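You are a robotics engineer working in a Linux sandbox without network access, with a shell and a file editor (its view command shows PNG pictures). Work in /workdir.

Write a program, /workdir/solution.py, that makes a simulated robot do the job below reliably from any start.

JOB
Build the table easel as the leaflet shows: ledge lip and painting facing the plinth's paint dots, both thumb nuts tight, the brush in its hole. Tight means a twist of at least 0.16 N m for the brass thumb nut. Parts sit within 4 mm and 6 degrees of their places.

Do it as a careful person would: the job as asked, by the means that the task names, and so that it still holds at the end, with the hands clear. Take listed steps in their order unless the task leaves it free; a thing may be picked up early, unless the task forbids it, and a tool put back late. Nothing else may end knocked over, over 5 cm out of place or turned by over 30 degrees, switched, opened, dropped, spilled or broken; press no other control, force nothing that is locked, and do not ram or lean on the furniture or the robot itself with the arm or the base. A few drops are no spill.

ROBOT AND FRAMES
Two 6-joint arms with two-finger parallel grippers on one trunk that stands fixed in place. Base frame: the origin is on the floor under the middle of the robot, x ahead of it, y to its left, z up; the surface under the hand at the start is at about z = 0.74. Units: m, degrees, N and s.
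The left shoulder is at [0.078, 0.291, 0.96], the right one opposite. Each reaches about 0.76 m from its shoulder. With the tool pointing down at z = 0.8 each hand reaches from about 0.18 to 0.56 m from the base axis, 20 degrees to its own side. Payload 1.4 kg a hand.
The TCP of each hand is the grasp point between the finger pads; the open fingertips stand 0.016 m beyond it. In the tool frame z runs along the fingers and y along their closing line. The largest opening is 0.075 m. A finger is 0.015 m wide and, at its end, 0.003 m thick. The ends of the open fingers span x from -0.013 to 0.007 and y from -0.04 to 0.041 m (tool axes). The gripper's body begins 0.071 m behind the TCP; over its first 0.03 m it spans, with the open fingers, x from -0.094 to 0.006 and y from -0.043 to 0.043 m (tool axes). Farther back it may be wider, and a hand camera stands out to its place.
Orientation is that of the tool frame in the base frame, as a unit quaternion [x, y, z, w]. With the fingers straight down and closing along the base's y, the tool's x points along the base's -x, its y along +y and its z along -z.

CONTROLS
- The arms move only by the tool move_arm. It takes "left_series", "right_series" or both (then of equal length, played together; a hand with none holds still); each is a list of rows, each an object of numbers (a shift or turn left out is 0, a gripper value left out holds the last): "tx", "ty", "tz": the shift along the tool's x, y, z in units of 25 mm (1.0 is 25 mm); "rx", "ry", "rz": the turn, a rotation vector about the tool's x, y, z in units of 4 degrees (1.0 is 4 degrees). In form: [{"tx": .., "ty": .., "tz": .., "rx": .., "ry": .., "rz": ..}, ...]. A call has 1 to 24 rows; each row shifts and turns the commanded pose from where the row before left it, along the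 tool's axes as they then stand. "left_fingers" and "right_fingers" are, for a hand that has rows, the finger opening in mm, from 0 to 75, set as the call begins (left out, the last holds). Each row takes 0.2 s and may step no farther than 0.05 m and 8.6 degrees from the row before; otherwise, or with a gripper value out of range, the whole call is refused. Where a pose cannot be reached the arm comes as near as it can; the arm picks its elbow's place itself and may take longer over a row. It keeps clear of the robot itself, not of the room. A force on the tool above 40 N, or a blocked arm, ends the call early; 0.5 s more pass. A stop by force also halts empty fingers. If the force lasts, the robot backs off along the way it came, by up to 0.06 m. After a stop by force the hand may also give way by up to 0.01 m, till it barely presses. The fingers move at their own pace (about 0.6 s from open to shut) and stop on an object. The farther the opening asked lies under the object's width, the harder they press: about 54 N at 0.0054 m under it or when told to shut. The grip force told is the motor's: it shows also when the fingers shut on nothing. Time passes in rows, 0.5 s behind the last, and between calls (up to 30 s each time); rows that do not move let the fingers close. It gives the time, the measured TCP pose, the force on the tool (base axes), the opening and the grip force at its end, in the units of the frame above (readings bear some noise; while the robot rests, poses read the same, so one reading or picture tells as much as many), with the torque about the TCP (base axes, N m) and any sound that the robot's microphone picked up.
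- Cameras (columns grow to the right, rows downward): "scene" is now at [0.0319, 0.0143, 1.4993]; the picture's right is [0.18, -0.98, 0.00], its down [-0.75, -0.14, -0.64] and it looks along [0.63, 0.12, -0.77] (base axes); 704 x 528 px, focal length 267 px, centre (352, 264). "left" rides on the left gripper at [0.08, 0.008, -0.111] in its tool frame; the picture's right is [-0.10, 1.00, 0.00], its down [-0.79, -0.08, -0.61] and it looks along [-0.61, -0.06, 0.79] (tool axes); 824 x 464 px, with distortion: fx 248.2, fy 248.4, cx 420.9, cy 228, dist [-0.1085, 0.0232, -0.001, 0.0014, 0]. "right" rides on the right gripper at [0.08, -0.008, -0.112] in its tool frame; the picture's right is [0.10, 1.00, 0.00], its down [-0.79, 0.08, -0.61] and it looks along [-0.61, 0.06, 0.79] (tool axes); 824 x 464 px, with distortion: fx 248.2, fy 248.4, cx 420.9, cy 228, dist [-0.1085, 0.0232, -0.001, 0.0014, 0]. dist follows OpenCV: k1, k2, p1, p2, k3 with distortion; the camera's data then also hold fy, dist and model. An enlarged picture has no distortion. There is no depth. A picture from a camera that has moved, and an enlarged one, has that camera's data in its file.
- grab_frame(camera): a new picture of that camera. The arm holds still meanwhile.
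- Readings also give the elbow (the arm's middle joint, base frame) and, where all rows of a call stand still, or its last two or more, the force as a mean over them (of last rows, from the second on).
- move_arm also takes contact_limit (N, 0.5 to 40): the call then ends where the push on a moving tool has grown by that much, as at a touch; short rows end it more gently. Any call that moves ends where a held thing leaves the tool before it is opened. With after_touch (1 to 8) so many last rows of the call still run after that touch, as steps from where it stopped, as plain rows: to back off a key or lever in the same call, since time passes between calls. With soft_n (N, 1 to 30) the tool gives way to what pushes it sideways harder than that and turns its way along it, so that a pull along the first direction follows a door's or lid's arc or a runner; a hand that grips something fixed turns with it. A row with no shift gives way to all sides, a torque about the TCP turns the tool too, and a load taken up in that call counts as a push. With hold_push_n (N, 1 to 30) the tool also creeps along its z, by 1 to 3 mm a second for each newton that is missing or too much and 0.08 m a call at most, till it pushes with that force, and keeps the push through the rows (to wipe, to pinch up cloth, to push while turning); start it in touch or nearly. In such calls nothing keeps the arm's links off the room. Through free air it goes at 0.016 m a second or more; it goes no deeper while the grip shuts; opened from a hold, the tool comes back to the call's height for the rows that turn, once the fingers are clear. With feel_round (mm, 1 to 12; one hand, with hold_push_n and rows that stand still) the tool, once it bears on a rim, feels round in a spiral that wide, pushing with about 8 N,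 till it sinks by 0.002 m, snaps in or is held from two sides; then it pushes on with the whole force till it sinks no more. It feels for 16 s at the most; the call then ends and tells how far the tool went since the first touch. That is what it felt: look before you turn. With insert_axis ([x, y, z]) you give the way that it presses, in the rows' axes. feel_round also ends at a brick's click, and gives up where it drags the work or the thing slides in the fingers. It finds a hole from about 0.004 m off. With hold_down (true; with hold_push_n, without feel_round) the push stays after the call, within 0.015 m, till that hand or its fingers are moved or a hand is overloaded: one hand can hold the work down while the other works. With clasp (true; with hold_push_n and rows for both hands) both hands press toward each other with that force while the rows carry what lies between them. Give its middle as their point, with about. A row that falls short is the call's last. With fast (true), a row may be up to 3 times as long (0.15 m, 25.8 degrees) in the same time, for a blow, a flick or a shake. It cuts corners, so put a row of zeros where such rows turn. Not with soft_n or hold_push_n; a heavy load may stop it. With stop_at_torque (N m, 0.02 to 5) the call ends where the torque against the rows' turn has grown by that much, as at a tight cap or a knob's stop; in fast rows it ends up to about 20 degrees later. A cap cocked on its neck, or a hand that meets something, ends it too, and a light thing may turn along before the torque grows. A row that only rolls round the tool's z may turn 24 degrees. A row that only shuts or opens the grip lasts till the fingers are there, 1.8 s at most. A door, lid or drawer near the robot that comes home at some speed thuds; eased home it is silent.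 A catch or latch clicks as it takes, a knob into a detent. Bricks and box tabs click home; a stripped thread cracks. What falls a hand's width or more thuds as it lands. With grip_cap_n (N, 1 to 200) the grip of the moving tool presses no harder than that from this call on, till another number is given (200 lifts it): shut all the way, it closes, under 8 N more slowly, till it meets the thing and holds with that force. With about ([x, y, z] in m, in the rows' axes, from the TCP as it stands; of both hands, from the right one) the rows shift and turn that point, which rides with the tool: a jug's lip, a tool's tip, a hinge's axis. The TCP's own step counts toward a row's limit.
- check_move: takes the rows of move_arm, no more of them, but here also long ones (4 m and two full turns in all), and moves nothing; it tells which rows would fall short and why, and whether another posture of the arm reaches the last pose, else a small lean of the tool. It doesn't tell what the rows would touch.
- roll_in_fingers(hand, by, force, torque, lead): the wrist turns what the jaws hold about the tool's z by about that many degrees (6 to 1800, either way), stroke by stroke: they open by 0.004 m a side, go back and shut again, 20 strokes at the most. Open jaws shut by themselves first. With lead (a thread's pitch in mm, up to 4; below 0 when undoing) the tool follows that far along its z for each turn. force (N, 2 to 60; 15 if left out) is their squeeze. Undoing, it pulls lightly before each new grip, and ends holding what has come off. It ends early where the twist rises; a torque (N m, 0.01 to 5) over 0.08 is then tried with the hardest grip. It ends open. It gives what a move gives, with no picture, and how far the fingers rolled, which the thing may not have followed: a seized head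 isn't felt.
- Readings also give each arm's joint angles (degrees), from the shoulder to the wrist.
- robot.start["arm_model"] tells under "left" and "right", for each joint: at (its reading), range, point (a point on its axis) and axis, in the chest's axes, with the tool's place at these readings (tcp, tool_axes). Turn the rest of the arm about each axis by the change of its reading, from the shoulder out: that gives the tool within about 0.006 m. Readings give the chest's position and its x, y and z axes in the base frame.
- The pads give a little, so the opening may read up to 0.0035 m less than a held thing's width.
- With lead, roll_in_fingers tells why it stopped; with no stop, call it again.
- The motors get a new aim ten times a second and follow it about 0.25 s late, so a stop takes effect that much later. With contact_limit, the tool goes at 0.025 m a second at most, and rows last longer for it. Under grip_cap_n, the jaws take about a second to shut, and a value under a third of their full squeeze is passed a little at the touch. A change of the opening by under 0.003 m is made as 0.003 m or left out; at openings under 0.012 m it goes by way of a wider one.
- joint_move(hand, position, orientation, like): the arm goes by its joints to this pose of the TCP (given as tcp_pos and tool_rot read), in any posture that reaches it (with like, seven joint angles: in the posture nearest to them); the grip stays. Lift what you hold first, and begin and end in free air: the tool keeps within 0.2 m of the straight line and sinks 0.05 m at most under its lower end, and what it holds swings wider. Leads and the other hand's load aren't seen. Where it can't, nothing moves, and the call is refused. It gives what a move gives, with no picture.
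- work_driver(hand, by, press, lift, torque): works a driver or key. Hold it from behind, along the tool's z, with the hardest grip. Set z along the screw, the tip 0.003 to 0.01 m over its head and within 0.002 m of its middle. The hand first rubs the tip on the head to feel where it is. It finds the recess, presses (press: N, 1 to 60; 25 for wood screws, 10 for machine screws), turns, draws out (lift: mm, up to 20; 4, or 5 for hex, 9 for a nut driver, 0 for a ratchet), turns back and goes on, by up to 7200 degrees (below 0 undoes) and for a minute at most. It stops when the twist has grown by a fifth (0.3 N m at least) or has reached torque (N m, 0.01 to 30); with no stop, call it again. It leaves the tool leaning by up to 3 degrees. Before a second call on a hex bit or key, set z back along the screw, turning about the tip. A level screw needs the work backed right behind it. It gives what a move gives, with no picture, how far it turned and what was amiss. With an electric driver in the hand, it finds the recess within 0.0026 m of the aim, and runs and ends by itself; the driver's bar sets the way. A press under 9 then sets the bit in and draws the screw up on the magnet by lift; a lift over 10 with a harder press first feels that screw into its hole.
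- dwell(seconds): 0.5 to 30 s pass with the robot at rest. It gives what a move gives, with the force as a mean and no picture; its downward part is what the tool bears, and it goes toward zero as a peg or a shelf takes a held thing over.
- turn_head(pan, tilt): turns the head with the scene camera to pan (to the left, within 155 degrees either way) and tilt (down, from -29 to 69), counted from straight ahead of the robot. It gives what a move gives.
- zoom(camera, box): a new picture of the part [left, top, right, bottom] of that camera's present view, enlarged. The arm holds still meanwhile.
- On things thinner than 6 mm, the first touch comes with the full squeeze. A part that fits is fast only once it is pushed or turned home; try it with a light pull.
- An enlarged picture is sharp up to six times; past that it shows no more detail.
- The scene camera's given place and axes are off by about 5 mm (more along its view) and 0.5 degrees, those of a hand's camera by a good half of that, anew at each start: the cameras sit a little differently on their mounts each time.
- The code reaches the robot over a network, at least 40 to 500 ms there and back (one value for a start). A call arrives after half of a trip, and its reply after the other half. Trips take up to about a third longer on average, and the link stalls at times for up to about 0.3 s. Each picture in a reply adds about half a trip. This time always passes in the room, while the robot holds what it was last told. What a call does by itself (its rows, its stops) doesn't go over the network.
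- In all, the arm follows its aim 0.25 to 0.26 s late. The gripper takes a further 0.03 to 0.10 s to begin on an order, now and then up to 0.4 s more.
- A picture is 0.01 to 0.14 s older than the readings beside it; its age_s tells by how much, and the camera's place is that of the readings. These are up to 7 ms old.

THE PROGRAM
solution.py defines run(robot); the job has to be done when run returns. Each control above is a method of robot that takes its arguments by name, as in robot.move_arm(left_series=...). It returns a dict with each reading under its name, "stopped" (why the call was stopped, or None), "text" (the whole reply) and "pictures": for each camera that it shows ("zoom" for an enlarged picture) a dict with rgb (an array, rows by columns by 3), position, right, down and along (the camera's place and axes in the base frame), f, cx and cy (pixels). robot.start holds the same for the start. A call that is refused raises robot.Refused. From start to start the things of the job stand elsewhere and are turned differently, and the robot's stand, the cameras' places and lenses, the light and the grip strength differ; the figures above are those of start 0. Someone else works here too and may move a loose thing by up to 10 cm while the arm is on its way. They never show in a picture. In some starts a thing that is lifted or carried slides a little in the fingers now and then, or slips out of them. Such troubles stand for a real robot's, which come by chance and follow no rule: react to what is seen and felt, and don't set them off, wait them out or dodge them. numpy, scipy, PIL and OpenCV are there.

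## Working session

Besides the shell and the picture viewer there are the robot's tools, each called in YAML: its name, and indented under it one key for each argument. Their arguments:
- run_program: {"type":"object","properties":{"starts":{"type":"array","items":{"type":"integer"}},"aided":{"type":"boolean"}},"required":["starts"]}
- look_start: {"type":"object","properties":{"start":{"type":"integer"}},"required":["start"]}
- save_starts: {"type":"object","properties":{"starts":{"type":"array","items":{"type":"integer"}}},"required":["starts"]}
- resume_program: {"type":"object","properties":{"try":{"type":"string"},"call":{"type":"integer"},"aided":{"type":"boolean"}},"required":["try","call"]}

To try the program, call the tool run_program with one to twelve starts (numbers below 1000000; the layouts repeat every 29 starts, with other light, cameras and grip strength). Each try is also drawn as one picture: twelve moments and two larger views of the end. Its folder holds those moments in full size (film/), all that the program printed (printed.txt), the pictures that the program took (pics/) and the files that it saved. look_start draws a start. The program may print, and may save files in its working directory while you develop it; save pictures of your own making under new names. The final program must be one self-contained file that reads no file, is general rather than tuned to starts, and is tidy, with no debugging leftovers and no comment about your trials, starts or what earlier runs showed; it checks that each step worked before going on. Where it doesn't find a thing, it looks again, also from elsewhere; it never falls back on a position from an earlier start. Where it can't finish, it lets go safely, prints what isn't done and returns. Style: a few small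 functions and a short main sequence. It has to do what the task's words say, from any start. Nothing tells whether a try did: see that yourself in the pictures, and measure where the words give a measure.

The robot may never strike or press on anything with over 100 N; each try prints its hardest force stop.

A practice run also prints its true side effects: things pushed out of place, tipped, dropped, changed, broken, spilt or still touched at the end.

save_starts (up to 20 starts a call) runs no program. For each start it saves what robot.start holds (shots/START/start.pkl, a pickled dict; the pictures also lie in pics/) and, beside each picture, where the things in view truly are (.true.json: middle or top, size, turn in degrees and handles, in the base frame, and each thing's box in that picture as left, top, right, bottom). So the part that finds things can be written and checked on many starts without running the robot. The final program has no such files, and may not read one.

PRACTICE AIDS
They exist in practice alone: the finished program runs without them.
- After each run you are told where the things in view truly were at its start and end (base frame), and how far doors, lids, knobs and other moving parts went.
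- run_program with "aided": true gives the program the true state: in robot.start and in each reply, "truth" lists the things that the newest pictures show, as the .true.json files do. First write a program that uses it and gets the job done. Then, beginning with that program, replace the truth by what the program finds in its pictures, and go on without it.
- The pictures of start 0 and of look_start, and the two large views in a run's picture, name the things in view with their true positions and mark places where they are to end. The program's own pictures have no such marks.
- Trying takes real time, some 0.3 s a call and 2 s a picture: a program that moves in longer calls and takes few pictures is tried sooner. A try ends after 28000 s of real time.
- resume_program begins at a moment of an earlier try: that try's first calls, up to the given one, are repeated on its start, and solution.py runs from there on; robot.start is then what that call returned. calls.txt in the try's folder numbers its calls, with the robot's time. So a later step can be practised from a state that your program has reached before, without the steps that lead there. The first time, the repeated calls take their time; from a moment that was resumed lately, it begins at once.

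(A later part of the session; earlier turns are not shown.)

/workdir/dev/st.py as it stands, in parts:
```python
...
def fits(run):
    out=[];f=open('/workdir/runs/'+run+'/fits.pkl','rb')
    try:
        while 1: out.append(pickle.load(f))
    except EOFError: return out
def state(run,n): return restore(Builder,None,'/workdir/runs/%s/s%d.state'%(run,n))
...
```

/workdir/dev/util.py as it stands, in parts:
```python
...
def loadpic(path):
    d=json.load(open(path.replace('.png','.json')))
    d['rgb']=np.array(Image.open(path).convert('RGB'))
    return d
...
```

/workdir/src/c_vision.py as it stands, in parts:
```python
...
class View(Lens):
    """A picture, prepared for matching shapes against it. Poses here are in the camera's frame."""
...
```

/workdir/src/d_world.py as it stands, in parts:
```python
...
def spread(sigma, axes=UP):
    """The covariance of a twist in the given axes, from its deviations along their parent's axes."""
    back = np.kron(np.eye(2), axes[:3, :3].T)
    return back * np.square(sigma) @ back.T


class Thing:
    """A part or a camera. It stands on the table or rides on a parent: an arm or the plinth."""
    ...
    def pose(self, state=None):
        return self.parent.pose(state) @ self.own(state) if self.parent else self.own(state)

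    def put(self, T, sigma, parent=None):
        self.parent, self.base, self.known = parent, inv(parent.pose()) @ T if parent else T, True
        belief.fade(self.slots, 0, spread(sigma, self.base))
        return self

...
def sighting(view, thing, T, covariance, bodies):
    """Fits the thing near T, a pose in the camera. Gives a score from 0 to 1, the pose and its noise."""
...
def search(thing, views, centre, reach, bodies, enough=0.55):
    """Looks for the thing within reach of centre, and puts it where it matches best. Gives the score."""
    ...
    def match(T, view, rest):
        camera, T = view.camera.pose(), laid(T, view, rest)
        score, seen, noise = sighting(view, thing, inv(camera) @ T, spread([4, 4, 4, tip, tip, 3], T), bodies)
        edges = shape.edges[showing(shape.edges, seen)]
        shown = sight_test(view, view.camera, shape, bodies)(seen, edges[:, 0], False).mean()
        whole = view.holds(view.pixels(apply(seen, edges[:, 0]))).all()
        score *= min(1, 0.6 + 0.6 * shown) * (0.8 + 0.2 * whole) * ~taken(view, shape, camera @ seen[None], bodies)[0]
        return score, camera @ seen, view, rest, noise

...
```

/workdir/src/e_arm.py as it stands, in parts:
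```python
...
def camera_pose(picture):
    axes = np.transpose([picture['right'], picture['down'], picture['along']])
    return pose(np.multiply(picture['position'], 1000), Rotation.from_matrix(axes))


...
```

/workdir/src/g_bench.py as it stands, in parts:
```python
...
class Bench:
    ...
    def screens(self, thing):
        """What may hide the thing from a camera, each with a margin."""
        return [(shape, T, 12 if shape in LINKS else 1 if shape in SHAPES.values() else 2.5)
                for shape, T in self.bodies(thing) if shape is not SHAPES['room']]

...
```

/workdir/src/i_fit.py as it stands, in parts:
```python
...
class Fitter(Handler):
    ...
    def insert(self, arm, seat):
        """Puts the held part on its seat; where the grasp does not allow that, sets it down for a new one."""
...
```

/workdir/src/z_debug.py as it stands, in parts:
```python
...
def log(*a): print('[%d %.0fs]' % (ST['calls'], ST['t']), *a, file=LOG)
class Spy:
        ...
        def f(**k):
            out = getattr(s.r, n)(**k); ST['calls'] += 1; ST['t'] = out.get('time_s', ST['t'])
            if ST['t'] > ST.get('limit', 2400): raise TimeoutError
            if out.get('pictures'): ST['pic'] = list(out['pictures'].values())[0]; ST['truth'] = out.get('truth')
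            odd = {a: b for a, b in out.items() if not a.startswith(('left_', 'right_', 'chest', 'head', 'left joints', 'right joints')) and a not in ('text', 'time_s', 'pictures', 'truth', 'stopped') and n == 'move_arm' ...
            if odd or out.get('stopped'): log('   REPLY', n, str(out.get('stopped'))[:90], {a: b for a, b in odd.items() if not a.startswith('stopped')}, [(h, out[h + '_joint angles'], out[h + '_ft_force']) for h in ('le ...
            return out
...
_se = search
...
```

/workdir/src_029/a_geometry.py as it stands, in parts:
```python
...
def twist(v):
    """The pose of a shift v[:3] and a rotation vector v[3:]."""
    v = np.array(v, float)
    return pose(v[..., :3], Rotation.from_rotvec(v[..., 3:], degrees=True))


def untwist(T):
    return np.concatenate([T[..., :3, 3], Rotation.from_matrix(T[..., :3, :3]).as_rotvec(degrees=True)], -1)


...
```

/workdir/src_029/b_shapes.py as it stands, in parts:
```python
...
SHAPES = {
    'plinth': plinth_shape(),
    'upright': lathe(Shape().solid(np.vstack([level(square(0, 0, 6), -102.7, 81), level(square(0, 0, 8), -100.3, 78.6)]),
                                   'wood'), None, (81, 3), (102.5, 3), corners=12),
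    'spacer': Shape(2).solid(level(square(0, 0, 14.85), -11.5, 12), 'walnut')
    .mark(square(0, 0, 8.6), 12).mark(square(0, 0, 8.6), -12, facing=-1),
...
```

```bash
cd /workdir; cat src/j_job.py src/z_debug.py; cat /tmp/up.py; cat dev/st.py dev/util.py; ls dev
```

```text
# ---------------------------------------------------------------- the steps of the job

TIGHT = 0.3  # N m beyond the friction of a free nut
NUT_HEIGHT = 178.0


class Builder(Fitter):
    fast = ()  # the nuts that are tight

    def clear_lane(self):
        """Moves parts away that lie where the plinth is to be drawn."""
        T = self.plinth.pose()
        lane = shift(np.linspace(WORK_X - T[0, 3] - 12, 0, 4)) @ T
        hook = T @ shift(45)
        for thing in [t for t in self.parts if t.known and t.seat is None]:
            ahead = (inv(T) @ thing.pose())[0, 3] < 60
            blocking = clearance([(self.plinth.shape, lane if ahead else hook[None])], [(thing.shape, thing.pose())])
            if blocking.min() < 2 and (ahead or abs(thing.pose()[1, 3] - T[1, 3]) < 70):
                self.set_down(self.pick(thing), keep_free=[(self.plinth.shape, P) for P in [*lane, hook]])

    def draw_plinth(self):
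        """Hooks the open fingertips behind the plinth and draws it near."""
        def hook(x):
            edge = shift(x, self.plinth.pose()[1, 3], TABLE + 26) @ shift(70)
            return edge @ pointing(0, tilts) @ shift(-7, 0, 16 / np.cos(np.radians(tilts)) - 16)

        self.mind_plinth()
        if self.plinth.pose()[0, 3] < WORK_X + 18:
            return
        self.clear_lane()
        tilts = np.arange(5.0, 55, 5)
        start, end = hook(self.plinth.pose()[0, 3] + 12), hook(WORK_X)
        fixed = self.bodies(self.plinth, *self.arms)
        costs = np.array([strain(arm, [shift(z=45) @ start, start, end], 75, fixed) + tilts / 15 for arm in self.arms])
        side, best = np.unravel_index(costs.argmin(), costs.shape)
        if np.isinf(costs.min()):
            raise Trouble('the plinth is out of reach')
        arm = self.arms[side]
        self.park(self.other(arm))
        arm.fingers(75)
        self.go(arm, arm.joints(shift(z=45) @ start[best]))
        if not self.see(self.plinth, arm.camera):
            raise Trouble('the plinth was not where it had been')
        arm.line(hook(self.plinth.pose()[0, 3] + 12)[best], 8)
        before = arm.pose()
        arm.trace(arm.joints(between(before, end[best], 20)), np.outer(np.minimum(np.arange(20) / 4, 1), [-8, 0, -5]))
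        self.plinth.put(shift(arm.pose()[0, 3] - before[0, 3] + 12) @ self.plinth.pose(), [8, 8, 0, 0, 0, 5])
        arm.line(shift(15) @ arm.pose())
        arm.line(shift(z=45) @ arm.pose())
        self.see(self.plinth, arm.camera)
        self.park(arm)
        self.mind_plinth()
        if self.plinth.pose()[0, 3] > WORK_X + 18:
            raise Trouble('the plinth did not come near enough')

    def next_part(self, kind):
        """The part and the seat to go on with, paired so that the other seat can be served too."""
        parts = [t for t in self.parts if t.kind == kind]
        loose = [t if t.known else self.locate(t) for t in parts if t.seat is None]
        seats = [seat for seat in FITTINGS[kind].seats
                 if not any(t.seat is not None and abs(t.seat[1, 3] - seat[1, 3]) < 1 for t in parts)]
        if len(loose) == 1:
            return loose[0], seats[0]
        costs = np.array([[min(self.choose(t, seat)[0], 30) for seat in seats] for t in loose])
        pairs = [(0, 0), (1, 1)] if np.trace(costs) < np.trace(costs[::-1]) else [(0, 1), (1, 0)]
        part, seat = min(pairs, key=lambda pair: costs[pair])
        return loose[part], seats[seat]

    def fit(self, kind, count=1):
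        """Fits parts of this kind till so many are on their seats."""
        for _ in range(4):
            if sum(t.kind == kind and t.seat is not None for t in self.parts) >= count:
                return
            thing, seat = self.next_part(kind)
            arm = self.pick(thing, seat)
            self.mind_plinth()
            self.insert(arm, seat)
        raise Trouble(f'no grasp brings the {kind} to its seat')

    def plan_strokes(self, centre):
        """The arm, the tilt and the widest run of falling headings at which a hand can turn a nut."""
        plans, headings = [], np.arange(270, -271, -7.5)
        for arm, tilt in itertools.product(self.arms, (13, 18, 8)):
            tools = centre @ pointing(headings, tilt) @ shift(z=-11)
            usable = np.isfinite(strain(arm, [shift(z=-7) @ tools, shift(z=12) @ tools], 42, [])).tolist()
            runs = [list(run) for ok, run in itertools.groupby(range(len(headings)), usable.__getitem__) if ok]
            if runs:
                run = max(runs, key=len)
                run = run[max(0, len(run) - 23) // 2:][:23]
                plans.append((len(run) - abs(tilt - 13) / 2, arm, tilt, headings[run]))
        if not plans or max(plan[0] for plan in plans) < 4:
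            raise Trouble('the nut is out of reach')
        return max(plans, key=lambda plan: plan[0])[1:]

    def stroke(self, arm, grip, headings, readings):
        """Turns the gripped nut, by small steps once it resists. Notes the torques, and tells whether it is tight."""
        heading = headings[0]
        while heading > headings[-1] + 1:
            free = np.median(readings)
            if min(readings[-2:]) > free + TIGHT:
                return True
            aim = headings[-1] if max(readings[-2:]) < free + 0.09 else heading - 3
            path = np.linspace(heading, aim, int((heading - aim) / 7.6) + 3)[1:]
            arm.trace(arm.joints(grip(path)), (0, 0, -1), **{'stop_at_torque': 0.15} if heading - aim > 3 else {})
            stopped = arm.reply['stopped']
            heading = path[abs(arm.joints(grip(path)) - arm.q).max(1).argmin()] if stopped else aim
            readings.append(free + 0.15 if stopped else arm.torque())
        return False

    def tighten(self, nut):
        """Screws the nut down, half a turn at a time, till it is tight."""
        def grip(heading):
            return shift(z=sunk) @ centre @ pointing(heading, tilt) @ shift(z=-11)

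        self.mind_plinth()
        centre, sunk = shift(*nut.pose()[:3, 3]) @ shift(z=2.5), 0
        arm, tilt, headings = self.plan_strokes(centre)
        self.park(self.other(arm))
        arm.fingers(44)
        self.go(arm, arm.joints(shift(z=12) @ grip(headings[0])[0]))
        self.see(nut, arm.camera)
        centre = shift(*(nut.pose() + self.plinth.pose() @ nut.seat)[:2, 3] / 2, centre[2, 3])
        arm.line(grip(headings[0])[0], 4)
        readings, tight, floor = [0.06] * 40, False, self.plinth.pose()[2, 3] + NUT_HEIGHT + 2.5 - centre[2, 3]
        for _ in range(int(3600 / np.ptp(headings))):
            arm.settle(grip(headings[0])[0], 2.5, [1, 1, 1])
            arm.fingers(0)
            if not arm.grips(GRASPS['nut'].width):
                raise Trouble('the nut was not gripped')
            tight = self.stroke(arm, grip, headings, readings)
            arm.relax()
            arm.fingers(44)
            if tight:
                break
            sunk = max(sunk - np.ptp(headings) / 360, min(floor, 0))
            arm.trace(arm.joints(grip(headings[::-1])))
        nut.seat = shift(*nut.seat[:2, 3], NUT_HEIGHT)
        nut.put(shift(z=floor - 2.5) @ centre, [2, 2, 1, 1, 1, 0], self.plinth)
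        self.withdraw(arm)
        self.confirm(arm, nut)
        if not tight:
            raise Trouble('the nut does not become tight')

    def fasten(self, count):
        """Puts the next nut on its stud and tightens it."""
        self.fit('nut', count)
        self.tighten(next(t for t in self.parts if t.kind == 'nut' and t.seat is not None and t not in self.fast))
        self.fast = [t for t in self.parts if t.kind == 'nut' and t.seat is not None]

    def attempt(self, step, *arguments, tries=7):
        for again in range(tries):
            try:
                if again:
                    self.recover()
                return step(*arguments)
            except (Trouble, self.robot.Refused) as trouble:
                problem = trouble
        raise Trouble(problem)

    def clear_away(self):
        self.park(*self.arms)


def run(robot):
    job = Builder(robot)
    steps = [('finding the parts', job.survey),
             ('calibrating the left arm', job.calibrate, job.arms[0]),
             ('calibrating the right arm', job.calibrate, job.arms[1]),
             ('drawing the plinth near', job.draw_plinth),
             ('first upright', job.fit, 'upright'), ('second upright', job.fit, 'upright', 2),
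             ('first spacer', job.fit, 'spacer'), ('second spacer', job.fit, 'spacer', 2),
             ('ledge', job.fit, 'ledge'), ('canvas', job.fit, 'canvas'),
             ('clamp bar', job.fit, 'clamp bar'), ('top rail', job.fit, 'rail'),
             ('first nut', job.fasten, 1), ('second nut', job.fasten, 2),
             ('brush', job.fit, 'brush'), ('moving the hands away', job.clear_away)]
    for number, (name, *step) in enumerate(steps):
        try:
            job.attempt(*step)
        except Trouble as trouble:
            print(f'Stopped: {trouble}. Not done:', ', '.join(step[0] for step in steps[number:]))
            with contextlib.suppress(Trouble):
                job.attempt(job.recover, tries=2)
                job.attempt(job.clear_away, tries=2)
            return
    print('The easel is built.')

# ======== DEBUG ========
import pickle, time, os, sys, traceback
np.set_printoptions(precision=1, suppress=True, linewidth=200, formatter={'float_kind': lambda v: '%.1f' % v})
LOG = open('log.txt', 'w', buffering=1); ST = dict(calls=0, t=0, pics=0, truth=None, n=0)
def log(*a): print('[%d %.0fs]' % (ST['calls'], ST['t']), *a, file=LOG)
class Spy:
    def __init__(s, r): s.r = r; s.start = r.start; s.Refused = r.Refused
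    def __getattr__(s, n):
        def f(**k):
            out = getattr(s.r, n)(**k); ST['calls'] += 1; ST['t'] = out.get('time_s', ST['t'])
            if ST['t'] > ST.get('limit', 2400): raise TimeoutError
            if out.get('pictures'): ST['pic'] = list(out['pictures'].values())[0]; ST['truth'] = out.get('truth')
            odd = {a: b for a, b in out.items() if not a.startswith(('left_', 'right_', 'chest', 'head', 'left joints', 'right joints')) and a not in ('text', 'time_s', 'pictures', 'truth', 'stopped') and n == 'move_arm'}
            if odd or out.get('stopped'): log('   REPLY', n, str(out.get('stopped'))[:90], {a: b for a, b in odd.items() if not a.startswith('stopped')}, [(h, out[h + '_joint angles'], out[h + '_ft_force']) for h in ('left', 'right') if h + '_series' in k and 'torque grew' not in str(out.get('stopped'))])
            return out
        return f
_vi = View.__init__
def _v(self, picture, camera):
    _vi(self, picture, camera); self.im = picture['rgb'].copy(); ST['pics'] += 1; self.no = ST['pics']; self.pic = picture
View.__init__ = _v
_sg = sighting
def sighting(view, thing, T, cov, bodies):
    out = _sg(view, thing, T, cov, bodies); ST.setdefault('sg', []).append((out, view, T, bodies)); return out
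def _draw(view, thing, T, bodies, col):
    e = thing.shape.edges[showing(thing.shape.edges, T)]; e = e[sight_test(view, view.camera, thing.shape, bodies)(T, e[:, 0])]
    for x, y in view.pixels(apply(T, e[:, 0])): cv2.circle(view.im, (int(x * 16), int(y * 16)), 12, col, -1, cv2.LINE_AA, 4)
    cv2.imwrite('v%03d.jpg' % view.no, view.im[..., ::-1])
def _data(view, thing, out, bodies):
    here = inv(view.camera.pose())
    with open('fits.pkl', 'ab') as f: pickle.dump((view.no, thing.kind, view.camera.kind, out, {k: v for k, v in view.pic.items() if k != 'rgb'}, view.camera.parent.q if view.camera.parent else None, thing.parent is not None and thing.parent is view.camera.parent, view.camera.pose(), thing.pose()), f)
_ob = Bench.observe
def _o(self, thing, view, *a, **k):
    ST['sg'] = []; before = thing.pose(); ok = _ob(self, thing, view, *a, **k)
    out, _, T, bodies = max(ST['sg'], key=lambda s: s[0][0]); d = untwist(inv(T) @ out[1])
    d = np.r_[before[:3, :3] @ d[:3], before[:3, :3] @ d[3:]]
    log('  obs', thing.kind, view.camera.kind, 'v%d' % view.no, 'OK' if ok else 'FAIL', '%.2f' % out[0], d, '->', thing.pose()[:3, 3])
    if not ok: _draw(view, thing, T, bodies, (0, 255, 255))
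    _draw(view, thing, out[1], bodies, (255, 0, 255) if ok else (255, 0, 0)); _data(view, thing, out, bodies); return ok
Bench.observe = _o
_se = search
def search(thing, views, centre, reach, bodies, *a, **k):
    ST['sg'] = []; sc = _se(thing, views, centre, reach, bodies, *a, **k)
    log('  search', thing.kind, views[0].camera.kind, 'v%d' % views[0].no, '%.2f' % sc, untwist(thing.pose()) if thing.known else None)
    if thing.known:
        for v in views: _draw(v, thing, inv(v.camera.pose()) @ thing.pose(), bodies, (255, 0, 255))
    return sc
_st = Arm.settle
def _s(self, T, *a, **k):
    c = ST['calls']; r = _st(self, T, *a, **k); log('  settle', ST['calls'] - c, (self.pose() - T)[:3, 3], untwist(inv(T) @ self.pose())[3:], 'droop', self.droop); return r
Arm.settle = _s
_tr = Arm.trace
def _t(self, path, force=(0, 0, 0), *a, **k):
    q0 = self.q
    try: return _tr(self, path, force, *a, **k)
    finally:
        with open('moves.pkl', 'ab') as f: pickle.dump(dict(call=ST['calls'], t=ST['t'], arm=self.name, q0=q0, path=np.float32(path[-4:]), aim=joint_angles(self.side, self.aim), q=self.q, droop=self.droop, force=np.abs(force).max(), held=self.held and self.held.kind, by=[f.name for f in traceback.extract_stack()[-4:-1]], ft=self.reply[self.name + '_ft_force'], stop=self.reply.get('stopped'), x=belief.x[self.slots]), f)
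Arm.trace = _t
_pr = Builder.press
def _p(self, arm, seat, *a, **k):
    r = _pr(self, arm, seat, *a, **k); t = arm.held
    log('  press', np.array(a[:3]), k, '->', self.off(t, seat), untwist(inv(self.goal(seat)) @ t.pose())[3:], arm.reply[arm.name + '_ft_force']); return r
Builder.press = _p
_ru = Builder.rub
def _r(self, arm, seat, *a, **k):
    _ru(self, arm, seat, *a, **k); t = arm.held
    log('  rub', np.array(a), '->', self.off(t, seat), untwist(inv(self.goal(seat)) @ t.pose())[3:], arm.reply[arm.name + '_ft_force'])
Builder.rub = _r
_in = Builder.inspect
def _i(self, t, seat):
    r = _in(self, t, seat); log('  inspect', t.kind, (r > 0).sum(), self.off(t, seat), untwist(inv(self.goal(seat)) @ t.pose())[3:]); return r
Builder.inspect = _i
def _wrap(cls, name, before=None, after=None):
    f = getattr(cls, name)
    def g(self, *a, **k):
        if before: before(self, *a, **k)
        r = f(self, *a, **k)
        if after: after(self, r, *a, **k)
        return r
    setattr(cls, name, g)
_wrap(Builder, 'choose', after=lambda s, r, t, seat=None, T=None: T is None and log('  choose', t.kind, t.pose()[:3, 3], None if seat is None else seat[1, 3], '%.1f' % r[0], r[1].name, 'tilt %d skew %d' % (180 - lean(GRASPS[t.kind].held[r[2]]), GRASPS[t.kind].skew[r[2]])))
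_wrap(Builder, 'pick', after=lambda s, r, t, *a, **k: log('PICKED', t.kind, r.name, 'w %.1f' % r.width(), untwist(inv(t.own()))[:3]))
_wrap(Builder, 'set_down', lambda s, a, *b, **k: ST.update(sd=a.held), lambda s, r, *a, **k: log('SETDOWN', ST['sd'].kind, untwist(ST['sd'].pose())))
_wrap(Builder, 'confirm', after=lambda s, r, a, t: log('SEATED', t.kind, t.own()[:3, 3], untwist(inv(t.seat) @ t.own())))
_wrap(Builder, 'watch', after=lambda s, r, a, *b, **k: log('  watch', a.name, r, a.camera.pose()[:3, 3]))
_wrap(Builder, 'plan_strokes', after=lambda s, r, c: log('STROKES', r[0].name, r[1], r[2][[0, -1]]))
_wrap(Builder, 'stroke', lambda s, a, g, h, rd: ST.update(n=len(rd), e=(a.pose() - g(h[0])[0])[:3, 3]), lambda s, r, a, g, h, rd: log('  stroke', r, ST['e'], (a.pose() - g(h[0])[0])[:3, 3], ' '.join('%.2f' % v for v in rd[ST['n']:])))
_wrap(Builder, 'calibrate', after=lambda s, r, a: log('CAL', a.name, belief.x[a.slots][:18], s.plinth.pose()[:3, 3]))
_wrap(Builder, 'draw_plinth', after=lambda s, r: log('PLINTH', untwist(s.plinth.pose())))
_at = Builder.attempt
def _a(self, step, *a, **k):
    ST['step'] = ST.get('step', -1) + 1
    if ST['step'] < ST.get('skip', 0): return
    if ST['step'] > ST.get('last', 99): return
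    if ST['step']: save(self, 's%d' % ST['step'])
    log('STEP', ST['step'], step.__name__, [x for x in a if not isinstance(x, Arm)], 'cpu %d' % time.process_time())
    return _at(self, step, *a, **k)
Builder.attempt = _a
def _ti(self, *a):
    Exception.__init__(self, *a); log('TROUBLE', *a, [f.name for f in traceback.extract_stack()[-7:-1] if f.name not in ('g', '_a')]); ST.setdefault('troubles', []).append(str(a[0])[:50])
Trouble.__init__ = _ti
def main(robot, state=None, last=99):
    global Builder
    robot = Spy(robot); ST['last'] = last
    if state:
        b = restore(Builder, robot, state); ST['skip'] = int(state.split('/s')[-1].split('.')[0]); Builder = lambda robot: b
    try: _run(robot)
    except TimeoutError: print('TIMEOUT at step', ST['step'])
    except Exception: log(traceback.format_exc()); print('EXC')
    log('END cpu %d' % time.process_time()); print(len(ST.get('troubles', [])), 'troubles')
_run = run
def save(bench, name):
    th = lambda t: None if t is None else t.name if isinstance(t, Arm) else bench.things.index(t)
    S = dict(x=belief.x, P=belief.P, things=[(t.kind, t.slots, t.base, th(t.parent), {k: v for k, v in vars(t).items() if k not in ('kind', 'slots', 'base', 'parent', 'shape')}) for t in bench.things], head=(bench.head.slots, bench.head.base), lenses={k: vars(v) for k, v in bench.lenses.items()},
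             arms=[{**{k: v for k, v in vars(a).items() if k not in ('robot', 'camera', 'held')}, 'cam': (a.camera.slots, a.camera.base), 'held': th(a.held)} for a in bench.arms], calls=ST['calls'],
             extra={k: v for k, v in vars(bench).items() if isinstance(v, (np.ndarray, float, int))}, fast=[th(t) for t in bench.fast])
    pickle.dump(S, open(name + '.state', 'wb')); log('SAVED', name) if name[0] != 's' else 0
def restore(cls, robot, path):
    S = pickle.load(open(path, 'rb')); b = cls.__new__(cls); b.robot = robot; belief.x, belief.P = S['x'], S['P']; ST['calls'] = S['calls']; vars(b).update(S['extra'])
    def mk(kind, slots, base, parent=None):
        t = Thing.__new__(Thing); t.kind, t.shape, t.slots, t.base, t.parent = kind, SHAPES.get(kind), slots, base, parent; t.seat = None; return t
    b.things = [mk(*t[:3]) for t in S['things']]; b.head = mk('scene', *S['head']); b.arms = []; b.lenses = {}
    for k, v in S['lenses'].items(): b.lenses[k] = Lens.__new__(Lens); vars(b.lenses[k]).update(v)
    for d in S['arms']:
        a = Arm.__new__(Arm); vars(a).update(d); a.robot = robot; a.camera = mk(a.name, *d['cam'], a); a.held = None if d['held'] is None else b.things[d['held']]; b.arms.append(a)
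    for t, d in zip(b.things, S['things']): t.parent = None if d[3] is None else b.arms[d[3] == 'right'] if isinstance(d[3], str) else b.things[d[3]]; vars(t).update(d[4])
    b.plinth, b.parts = b.things[0], b.things[2:2 + len(PARTS)]
    b.room = next(t for t in b.things if t.kind == 'room'); belief.table_front = b.room.pose()[0, 3] - 235; b.fast = [b.things[i] for i in S['fast']]
    return b
import sys; sys.path.insert(0,'/workdir/dev')
from st import *
from util import loadpic
def files(run): return [f for f in sorted(glob.glob('/workdir/runs/%s/pics/*.png'%run)) if not f.split('/')[-1].startswith('000')]
run='037_start12';p=loadpic(files(run)[13]);cam=Thing('scene').put(camera_pose(p),np.zeros(6));v=View(p,cam)
t=Thing('upright');T0=twist([330.8,-192.4,761.7,1.4,125.1,127.8]);C=cam.pose()
S=_sg
# find camera offset by a wide fit
for nm,T in (('flip',T0),('true',T0@TWINS['upright'][0])):
  for dz in (-12,-8,-4,0,4,8,12):
    sc,seen,_=S(v,t,inv(C)@T@shift(z=dz),spread([4,4,4,.7,.7,3],T),[])
    e=t.shape.edges[showing(t.shape.edges,seen)];e=e[sight_test(v,cam,t.shape,[])(seen,e[:,0])];m=abs(v.misses(e,seen,1.5)[0])<.8
    stud=e[:,4,0]==2;ends=~stud&(abs(e[:,1,2])<.9)
    print(nm,dz,'%.2f'%sc,(C@seen)[:3,3],'long %.2f(%d) ends %.2f(%d) stud %.2f(%d)'%(m[~stud&~ends].mean(),(~stud&~ends).sum(),m[ends].mean(),ends.sum(),m[stud].mean(),stud.sum()),'agree stud %.2f'%v.edge_score(e[stud],seen,0))
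# helpers: load src + restore a state offline
import sys,os,glob,pickle
sys.path.insert(0,'/workdir/dev')
os.chdir('/tmp')
exec(''.join(open(f).read() for f in sorted(glob.glob('/workdir/src/*.py'))))
def moves(run):
    out=[];f=open('/workdir/runs/'+run+'/moves.pkl','rb')
    try:
        while 1: out.append(pickle.load(f))
    except EOFError: return out
def fits(run):
    out=[];f=open('/workdir/runs/'+run+'/fits.pkl','rb')
    try:
        while 1: out.append(pickle.load(f))
    except EOFError: return out
def state(run,n): return restore(Builder,None,'/workdir/runs/%s/s%d.state'%(run,n))
def name(shape): return next((k for k,v in SHAPES.items() if v is shape),'link%d'%LINKS.index(shape) if shape in LINKS else 'hand')
import sys,json,pickle,glob,os
sys.path.insert(0,'/workdir/dev')
import numpy as np, cv2
from PIL import Image
np.set_printoptions(precision=2,suppress=True,linewidth=170)
def loadpic(path):
    d=json.load(open(path.replace('.png','.json')))
    d['rgb']=np.array(Image.open(path).convert('RGB'))
    return d
def proj(p,X):
    R=np.array([p['right'],p['down'],p['along']]); c=(X-np.array(p['position']))@R.T
    x,y=c[...,0]/c[...,2],c[...,1]/c[...,2]
    if 'dist' in p:
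        k1,k2,p1,p2,k3=p['dist'];r=x*x+y*y;g=1+k1*r+k2*r*r
        x,y=x*g+2*p1*x*y+p2*(r+2*x*x),y*g+p1*(r+2*y*y)+2*p2*x*y
    return np.stack([p['f']*x+p['cx'],p.get('fy',p['f'])*y+p['cy']],-1)
def ortho(p,c,z,hx,hy,res=0.00025):
    xs=c[0]+np.arange(hx,-hx,-res);ys=c[1]+np.arange(hy,-hy,-res)
    X=np.stack([*np.meshgrid(xs,ys,indexing='ij'),np.full((len(xs),len(ys)),z)],-1)
    u=proj(p,X).astype(np.float32)
    return cv2.remap(p['rgb'],u[...,0],u[...,1],cv2.INTER_CUBIC)
def mont(ims,cols,path='/tmp/m.png',scale=1):
    ims=[np.asarray(i) for i in ims]
    if scale!=1: ims=[cv2.resize(i,None,fx=scale,fy=scale,interpolation=cv2.INTER_AREA) for i in ims]
    h=max(i.shape[0] for i in ims);w=max(i.shape[1] for i in ims);rows=(len(ims)+cols-1)//cols
    m=np.zeros((h*rows,w*cols,3),np.uint8)
    for j,i in enumerate(ims): m[j//cols*h:j//cols*h+i.shape[0],j%cols*w:j%cols*w+i.shape[1]]=i if i.ndim==3 else i[...,None]
    Image.fromarray(m).save(path)
armx.py
b4.pkl
build.sh
c1.py
c2.py
c3.py
c4.py
c5.py
c6.py
c7.py
c8.py
c9.py
cal.pkl
cal2.pkl
cf.py
d1.py
d2.py
dims.py
e0.py
e1.py
e2.py
e3.py
e4.py
e5.py
ed.py
exp1.py
exp2.py
exp3.py
exp4.py
kin.py
lg
m.py
mock.py
off.py
p1.py
p2.py
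pr.py
s1.py
st.py
sv.py
t.py
t1.py
t2.py
t3.py
t4.py
util.py
v1.py
v2.py
v3.py
v4.py
v5.py
v6.py
v7.py
v8.py
vis0.py
x1.py
x2.py
x3.py
x4.py
z.py
```

```bash
cd /workdir; export OMP_NUM_THREADS=1 OPENBLAS_NUM_THREADS=1; sed -i 's/^S=_sg/S=sighting/' /tmp/up.py; python /tmp/up.py; ls runs/037_start12/pics | head -30; cat dev/sv.py; cat dev/m.py; cat dev/lg
```

```text
flip -12 0.78 [ 337.04 -191.34  762.56] long 0.99(180) ends 0.62(48) stud 0.16(32) agree stud 0.08
flip -8 0.78 [ 336.9  -191.26  762.87] long 1.00(180) ends 0.62(48) stud 0.16(32) agree stud 0.08
flip -4 0.78 [ 336.78 -191.19  763.14] long 0.99(180) ends 0.62(48) stud 0.16(32) agree stud 0.08
flip 0 0.77 [ 336.65 -191.11  763.45] long 1.00(180) ends 0.62(48) stud 0.16(32) agree stud 0.08
flip 4 0.77 [ 336.5  -191.03  763.77] long 1.00(180) ends 0.62(48) stud 0.16(32) agree stud 0.08
flip 8 0.77 [ 336.36 -190.95  764.1 ] long 1.00(180) ends 0.60(48) stud 0.16(32) agree stud 0.08
flip 12 0.77 [ 336.22 -190.86  764.42] long 1.00(180) ends 0.65(48) stud 0.12(32) agree stud 0.09
true -12 0.92 [ 335.38 -212.37  764.49] long 1.00(180) ends 0.68(50) stud 0.89(18) agree stud 0.38
true -8 0.89 [ 335.53 -212.46  764.16] long 1.00(180) ends 0.68(50) stud 0.89(18) agree stud 0.38
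true -4 0.90 [ 335.71 -212.56  763.75] long 1.00(180) ends 0.66(50) stud 0.89(18) agree stud 0.38
true 0 0.90 [ 335.87 -212.67  763.4 ] long 1.00(180) ends 0.60(50) stud 0.89(18) agree stud 0.38
true 4 0.90 [ 336.02 -212.75  763.06] long 1.00(180) ends 0.62(50) stud 0.83(18) agree stud 0.37
true 8 0.90 [ 336.15 -212.84  762.76] long 1.00(180) ends 0.64(50) stud 0.83(18) agree stud 0.36
true 12 0.90 [ 336.26 -212.92  762.52] long 1.00(180) ends 0.62(50) stud 0.83(18) agree stud 0.37
000_left.json
000_left.png
000_right.json
000_right.png
000_scene.json
000_scene.png
004_zoom.json
004_zoom.png
005_zoom.json
005_zoom.png
006_zoom.json
006_zoom.png
007_zoom.json
007_zoom.png
008_zoom.json
008_zoom.png
009_zoom.json
009_zoom.png
011_scene.json
011_scene.png
012_zoom.json
012_zoom.png
013_zoom.json
013_zoom.png
014_zoom.json
014_zoom.png
016_zoom.json
016_zoom.png
017_zoom.json
017_zoom.png
import sys,glob,re
import numpy as np
from scipy.spatial.transform import Rotation as R
for d in sorted(glob.glob('/workdir/runs/%s_start*'%sys.argv[1]),key=lambda d:int(d.split('start')[-1])):
    L=[l for l in open(d+'/log.txt')];L=L[:next((i for i,l in enumerate(L) if 'STEP 1' in l),len(L))]
    out=[];prev=None
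    for l in L:
        m=re.search(r'search ([a-z ]+) scene v(\d+) ([\d.]+) (.*)',l)
        if not m: continue
        k=m[1][:2];v=None if m[4]=='None' else np.array(m[4].strip('[]').split(),float)
        if m[2]=='1': out.append(' %s %s'%(k,m[3][2:]));prev=v
        else:
            z=R.from_rotvec(v[3:],degrees=True).as_matrix()[:,2]
            out.append('>%s'%m[3][2:]+('(%d,%d,%d t%d)'%(*v[:3],np.degrees(np.arccos(z[2]))) if k in('nu','sp') else '%+d'%round(z[1]) if k=='up' else '')+('*%d'%np.linalg.norm(v[:3]-prev[:3]) if np.linalg.norm(v[:3]-prev[:3])>5 else ''))
    print(d.split('start')[-1],''.join(out))
# usage: m.py run cols scale items...   item: N (overlay), fN (film frame), pNAME
from util import *
run=glob.glob('/workdir/runs/'+sys.argv[1]+'*')[0] if '_' not in sys.argv[1] else '/workdir/runs/'+sys.argv[1];ims=[]
for a in sys.argv[4:]:
    f=sorted(glob.glob(run+'/film/*'))[int(a[1:])] if a[0]=='f' else glob.glob(run+'/pics/'+a[1:]+'*.png')[0] if a[0]=='p' else run+'/v%03d.jpg'%int(a) if a.isdigit() else run+'/'+a
    ims.append(Image.open(f).convert('RGB'))
mont(ims,int(sys.argv[2]),scale=float(sys.argv[3]))
#!/bin/bash
# compact log: lg RUN [pattern to drop]
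f=$(ls -d /workdir/runs/$1* | head -1)/log.txt; grep -v "obs.* OK \|${2:-zzzz}" $f | cut -c1-170
```

```bash
cd /workdir; export OMP_NUM_THREADS=1 OPENBLAS_NUM_THREADS=1; grep -n "search upright" runs/037_start12/log.txt; cat > /tmp/up2.py <<'E'
import sys; sys.path.insert(0,'/workdir/dev')
import st
from st import *
from util import loadpic
def files(run): return [f for f in sorted(glob.glob('/workdir/runs/%s/pics/*.png'%run)) if not f.split('/')[-1].startswith('000')]
run='037_start12';b=state(run,1);p=loadpic(files(run)[13]);v=View(p,b.head)
ups=[t for t in b.parts if t.kind=='upright']
for t in ups: print(untwist(t.pose()))
t=ups[0];c=t.pose()[:3,3]
for o in b.parts[6:]: o.known=False
for i in range(4):
    st.ST['sg']=[]
    sc=st._se(t,[v],c,125,b.screens(t),0.62)
    print('%.2f'%sc,untwist(t.pose()),[('%.2f'%s[0][0],(b.head.pose()@s[0][1])[:3,3].round().tolist(),round((b.head.pose()@s[0][1])[1,2])) for s in st.ST['sg']])
E
python /tmp/up2.py; cd dev; python m.py 037_start12 2 1 14 15
```

```text
18:[14 7s]   search upright scene v1 0.77 [388.8 -210.5 763.8 90.1 -1.6 -1.5]
19:[15 7s]   search upright scene v13 0.89 [390.1 -215.6 762.3 90.9 -1.3 -1.1]
20:[15 7s]   search upright scene v1 0.75 [328.7 -208.0 763.7 90.1 -1.7 -1.5]
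21:[16 7s]   search upright scene v14 0.75 [330.8 -192.4 761.7 1.4 125.1 127.8]Traceback (most recent call last):
  File "/tmp/up2.py", line 6, in <module>
    run='037_start12';b=state(run,1);p=loadpic(files(run)[13]);v=View(p,b.head)
                        ~~~~~^^^^^^^
  File "/workdir/dev/st.py", line 16, in state
    def state(run,n): return restore(Builder,None,'/workdir/runs/%s/s%d.state'%(run,n))
                             ~~~~~~~^^^^^^^^^^^^^^^^^^^^^^^^^^^^^^^^^^^^^^^^^^^^^^^^^^^
  File "<string>", line 1909, in restore
FileNotFoundError: [Errno 2] No such file or directory: '/workdir/runs/037_start12/s1.state'
```

View /tmp/m.png

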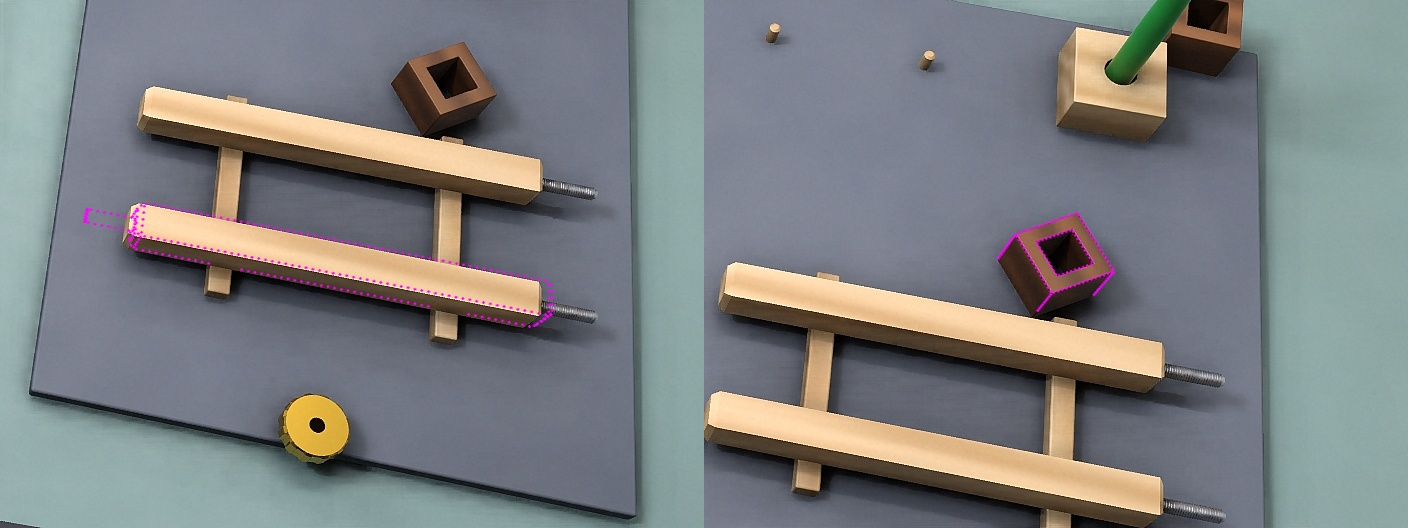

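```bash
cd /workdir; export OMP_NUM_THREADS=1 OPENBLAS_NUM_THREADS=1; cat > /tmp/rep.py <<'E'
# replay a survey offline with the recorded pictures (nearest recorded box)
import sys; sys.path.insert(0,'/workdir/dev')
import st
from st import *
from util import loadpic
def files(run): return [f for f in sorted(glob.glob('/workdir/runs/%s/pics/*.png'%run)) if not f.split('/')[-1].startswith('000')]
run='037_start12';F=files(run)
p0=loadpic(F[13]);cam=Thing('scene').put(camera_pose(p0),[5,5,8,.5,.5,.5]);v=View(p0,cam)
fs=fits(run)
bodies=[(SHAPES[f[1]],f[-1],1) for f in fs if 'board' in f[1]]
o=Thing('upright').put(twist([390.1,-215.6,762.3,90.9,-1.3,-1.1]),np.zeros(6));bodies.append((o.shape,o.pose(),1))
t=Thing('upright')
for i in range(6):
    st.ST['sg']=[]
    sc=st._se(t,[v],np.array([329,-208,764.]),125,bodies,0.62)
    print('%.2f'%sc,untwist(t.pose()),' '.join('%.2f(%d,%d,%d|%d)'%(s[0][0],*(cam.pose()@s[0][1])[:3,3],round((cam.pose()@s[0][1])[1,2])) for s in st.ST['sg']))
E
python /tmp/rep.py
```

```text
0.90 [ 337.2  -216.07  763.76   90.28   -1.65   -1.32] 0.90(336,-213,761|-1) 0.55(337,-201,761|1) 0.78(337,-191,762|1) 0.50(389,-157,780|1) 0.57(336,-180,765|-1) 0.78(337,-191,761|1) 0.90(336,-213,761|-1)
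0.94 [ 337.17 -216.05  763.77   90.28   -1.65   -1.32] 0.78(337,-191,761|1) 0.90(336,-213,761|-1) 0.77(337,-191,760|1) 0.58(336,-180,765|-1) 0.55(335,-157,767|1) 0.78(337,-191,761|1) 0.94(336,-213,761|-1)
0.92 [ 337.18 -216.03  763.77   90.28   -1.65   -1.32] 0.78(337,-191,761|1) 0.92(336,-213,761|-1) 0.78(337,-191,761|1) 0.57(336,-180,765|-1) 0.56(336,-212,761|1) 0.78(337,-191,761|1) 0.92(336,-213,761|-1)
0.91 [ 337.13 -216.04  763.77   90.29   -1.65   -1.32] 0.78(337,-191,761|1) 0.91(336,-213,761|-1) 0.77(337,-191,761|1) 0.51(389,-158,781|1) 0.55(335,-157,767|1) 0.78(337,-191,761|1) 0.90(336,-213,761|-1)
0.92 [ 337.17 -216.04  763.77   90.28   -1.65   -1.32] 0.78(337,-191,761|1) 0.92(336,-213,761|-1) 0.78(337,-191,761|1) 0.50(389,-158,780|1) 0.51(389,-180,780|-1) 0.78(337,-191,761|1) 0.90(336,-213,761|-1)
0.93 [ 337.17 -216.06  763.76   90.28   -1.65   -1.32] 0.78(337,-191,761|1) 0.91(336,-213,761|-1) 0.78(337,-191,761|1) 0.53(389,-158,781|1) 0.54(337,-158,765|1) 0.78(337,-191,761|1) 0.93(336,-213,761|-1)
```

```bash
cd /workdir; export OMP_NUM_THREADS=1 OPENBLAS_NUM_THREADS=1; cat runs/037_start12/log.txt | cut -c1-150; cat >> /tmp/rep.py <<'E'
print('calibrated')
cam.put(fs[-1][-2],[1]*6)
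for i in range(8):
    st.ST['sg']=[]
    sc=st._se(t,[v],np.array([329,-208,764.]),125,bodies,0.62)
    print('%.2f'%sc,untwist(t.pose()),' '.join('%.2f(%d,%d,%d|%d)'%(s[0][0],*(cam.pose()@s[0][1])[:3,3],round((cam.pose()@s[0][1])[1,2])) for s in st.ST['sg']))
E
sed -i 's/range(6)/range(0)/' /tmp/rep.py; python /tmp/rep.py
```

```text
[0 0s] STEP 0 survey [] cpu 1
[6 7s]   search plinth scene v1 0.99 [432.2 97.8 766.0 0.0 0.0 0.4]
[7 7s]   search plinth scene v5 0.95 [431.8 97.6 766.0 -0.0 0.0 0.4]
[8 7s]   obs plinth scene v6 OK 0.95 [-0.1 0.1 10.2 -0.0 -0.3 -0.0] -> [428.6 97.8 766.0]
[9 7s]   search canvas scene v1 0.93 [527.4 397.8 798.0 -0.0 -0.3 1.7]
[10 7s]   search canvas scene v8 0.84 [527.4 397.7 797.9 0.2 -0.3 1.9]
[10 7s]   search brush scene v1 0.72 [528.3 -276.9 815.4 -0.5 -0.1 165.1]
[11 7s]   search brush scene v9 0.70 [529.0 -278.0 814.9 -2.3 0.7 160.9]
[11 7s]   obs bar board scene v7 OK 0.72 [0.4 1.1 0.5 -0.0 -0.1 -0.1] -> [527.3 398.0 740.0]
[11 7s]   obs upright board scene v7 OK 0.81 [-2.3 4.6 1.2 -0.2 0.2 -2.5] -> [527.7 -277.3 740.0]
[11 7s]   obs leaflet scene v7 OK 0.86 [4.8 21.2 2.9 0.0 0.1 8.6] -> [731.0 119.1 740.0]
[11 7s]   search clamp bar scene v1 0.96 [381.8 393.7 763.6 -0.4 0.2 -178.2]
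[12 7s]   search clamp bar scene v10 0.99 [381.4 393.2 763.6 0.1 0.5 1.8]
[12 7s]   search ledge scene v1 0.82 [310.7 390.4 763.5 -0.2 3.8 1.7]
[13 7s]   search ledge scene v11 0.67 [309.7 388.9 765.2 -0.6 4.7 1.6]
[13 7s]   search rail scene v1 0.98 [452.0 396.0 760.7 0.1 -0.4 1.9]
[14 7s]   search rail scene v12 0.96 [451.8 395.6 760.3 0.1 0.4 1.9]
[14 7s]   search upright scene v1 0.77 [388.8 -210.5 763.8 90.1 -1.6 -1.5]
[15 7s]   search upright scene v13 0.89 [390.1 -215.6 762.3 90.9 -1.3 -1.1]
[15 7s]   search upright scene v1 0.75 [328.7 -208.0 763.7 90.1 -1.7 -1.5]
[16 7s]   search upright scene v14 0.75 [330.8 -192.4 761.7 1.4 125.1 127.8]
[16 7s]   search spacer scene v1 0.99 [429.5 -250.1 759.5 -0.9 0.8 120.0]
[17 7s]   search spacer scene v15 0.99 [428.8 -250.2 759.9 -0.6 0.7 120.1]
[17 7s]   search spacer scene v1 0.88 [563.5 -314.1 759.5 -0.3 -1.1 174.2]
[18 7s]   search spacer scene v16 0.92 [562.5 -314.1 760.2 -0.4 0.3 173.9]
[18 7s]   search nut scene v1 0.89 [254.6 -195.6 755.5 -1.5 3.6 128.1]
[19 7s]   search nut scene v17 0.80 [254.2 -195.3 756.4 0.1 -0.7 -19.7]
[19 7s]   search nut scene v1 0.81 [619.1 -204.5 747.5 -3.1 -5.3 -20.2]
[20 7s]   search nut scene v18 0.85 [618.5 -205.0 747.7 1.8 -0.4 -145.6]
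[20 7s] END cpu 26
calibrated
0.75 [ 337.65 -205.02  763.32    1.25  126.09  126.95] 0.75(332,-190,755|1) 0.75(328,-211,764|-1) 0.74(332,-190,755|1) 0.50(329,-157,764|1) 0.51(381,-157,780|1) 0.74(328,-211,763|-1) 0.75(332,-190,755|1)
0.91 [ 335.06 -227.85  763.26   90.39   -1.24   -0.72] 0.75(332,-190,755|1) 0.75(332,-190,755|1) 0.75(327,-211,764|-1) 0.57(327,-190,766|-1) 0.91(332,-212,754|-1) 0.75(332,-190,755|1) 0.75(328,-211,763|-1)
0.93 [ 334.2  -227.74  763.3    90.41   -1.23   -0.71] 0.76(332,-190,755|1) 0.93(331,-212,756|-1) 0.51(329,-157,764|1) 0.75(332,-190,754|1) 0.50(382,-157,778|1) 0.75(332,-190,755|1) 0.75(328,-211,763|-1)
0.75 [ 327.76 -214.11  763.91   90.08   -1.59   -1.45] 0.75(332,-190,755|1) 0.75(328,-211,763|-1) 0.75(332,-190,754|1) 0.53(329,-157,764|1) 0.52(382,-157,779|1) 0.75(328,-211,763|-1) 0.75(332,-190,755|1)
0.76 [ 335.68 -205.44  763.25    1.07  126.04  126.89] 0.75(328,-211,764|-1) 0.75(332,-190,755|1) 0.53(329,-200,760|1) 0.71(326,-206,767|-1) 0.49(381,-157,780|1) 0.75(328,-211,763|-1) 0.76(332,-190,755|1)
0.76 [ 335.53 -205.43  763.25    1.06  126.04  126.89] 0.75(327,-211,764|-1) 0.75(332,-190,755|1) 0.53(330,-200,759|1) 0.56(328,-179,765|-1) 0.51(328,-156,766|1) 0.75(328,-211,763|-1) 0.76(332,-190,755|1)
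0.91 [ 334.81 -227.84  763.27   90.4    -1.23   -0.72] 0.75(332,-190,755|1) 0.77(328,-208,763|-1) 0.54(379,-156,784|1) 0.59(326,-195,767|-1) 0.91(332,-212,755|-1) 0.61(329,-186,763|1) 0.75(328,-211,763|-1)
0.75 [ 327.81 -214.15  763.9    90.08   -1.6    -1.45] 0.62(330,-187,760|1) 0.75(328,-211,764|-1) 0.74(332,-190,755|1) 0.51(381,-157,779|1) 0.56(328,-179,764|-1) 0.74(332,-190,755|1) 0.75(328,-211,763|-1)
```

```bash
cd /workdir; export OMP_NUM_THREADS=1 OPENBLAS_NUM_THREADS=1; cat > /tmp/rep2.py <<'E'
import sys,re; sys.path.insert(0,'/workdir/dev')
import st
from st import *
from util import loadpic
def files(run): return [f for f in sorted(glob.glob('/workdir/runs/%s/pics/*.png'%run)) if not f.split('/')[-1].startswith('000')]
kinds=sys.argv[1].split(',')
for d in sorted(glob.glob('/workdir/runs/037_start*'),key=lambda d:int(d.split('start')[-1])):
    run=d.split('/')[-1];F=files(run);fs=fits(run);out=[]
    cam=Thing('scene').put(fs[-1][-2],[1]*6)
    bodies=[(SHAPES[f[1]],f[-1],1) for f in fs if 'board' in f[1] or f[1]=='plinth']
    for l in open(d+'/log.txt'):
        m=re.search(r'search ([a-z ]+) scene v(\d+) ([\d.]+) \[(.*)\]',l)
        if not m or m[2]=='1' or m[1]=='plinth': continue
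        T=twist(np.array(m[4].split(),float));t=Thing(m[1])
        if m[1] in kinds:
            v=View(loadpic(F[int(m[2])-1]),cam);r=[]
            for i in range(3):
                t.put(T,[1]*6)
                sc=st._se(t,[v],T[:3,3],norm(t.shape.high-t.shape.low)/2+20,bodies,0.5)
                r.append('%d%s'%(sc*100,'' if m[1]!='upright' else '+-'[int(t.pose()[1,2]<0)]))
            out.append('%s %s: %s |'%(m[1][:2],m[3][2:],' '.join(r)))
        if float(m[3])>0.62: bodies.append((t.shape,T,1))
    print(run[9:],*out)
E
python - <<'E'
import sys; sys.path.insert(0,'/workdir/dev'); from ed import *
sub('d_world.py',"""        score, seen, noise = sighting(view, thing, inv(camera) @ T, spread([4, 4, 4, tip, tip, 3], T), bodies)
""","""        depth = 0.012 * np.r_[(inv(T) @ camera)[:3, 3], 0, 0, 0]
        doubt = spread([4, 4, 4, tip, tip, 3], T) + np.outer(depth, depth)
        score, seen, noise = sighting(view, thing, inv(camera) @ T, doubt, bodies)
""")
E
time python /tmp/rep2.py upright,ledge,brush
```

```text
1 br 67: 82 78 78 | le 61: 59 60 60 | le 61: 61 61 61 | le 47: 47 47 45 | up 83: 91- 90- 91- | up 85: 81- 81- 81- |
2 br 68: 78 76 76 | le 65: 66 67 66 | up 79: 89- 89- 91- | up 89: 88- 88- 88- |
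7 br 66: 77 74 77 | le 85: 84 62 61 | up 79: 86- 87- 85- | up 77: 83- 88- 86- |
8 br 67: 79 77 80 | le 85: 72 73 73 | up 87: 87- 91- 88- | up 83: 88- 88- 89- |
9 br 68: 82 82 83 | le 73: 69 71 71 | up 82: 86- 88- 88- | up 56: 49+ 52+ 50+ | up 61: 53+ 48- 52+ | up 71: 85- 85- 85- |
10 br 66: 82 78 83 | le 70: 69 69 67 | up 84: 89- 87- 86- | up 82: 89- 89- 89- |
12 br 70: 79 74 80 | le 67: 83 83 59 | up 89: 91- 92- 92- | up 75: 88- 89- 88- |
13 br 72: 79 77 81 | le 83: 84 84 84 | up 92: 92- 93- 93- | up 45: 50+ 44+ 44+ | up 81: 97- 97- 96- |
17 br 68: 73 76 80 | le 75: 73 75 74 | up 80: 80- 81- 79- | up 80: 87- 86- 86- |
18 br 70: 78 77 77 | le 72: 71 71 71 | up 89: 83- 87- 85- | up 88: 78- 74+ 78- |
19 br 66: 79 82 79 | le 73: 72 72 72 | up 78: 89- 89- 89- | up 78: 86- 87- 87- |
35 br 69: 80 81 82 | le 73: 73 72 58 | up 90: 88- 91- 88- | up 93: 94- 93- 94- |
real	2m10.333s
user	2m3.511s
sys	0m1.015s
```

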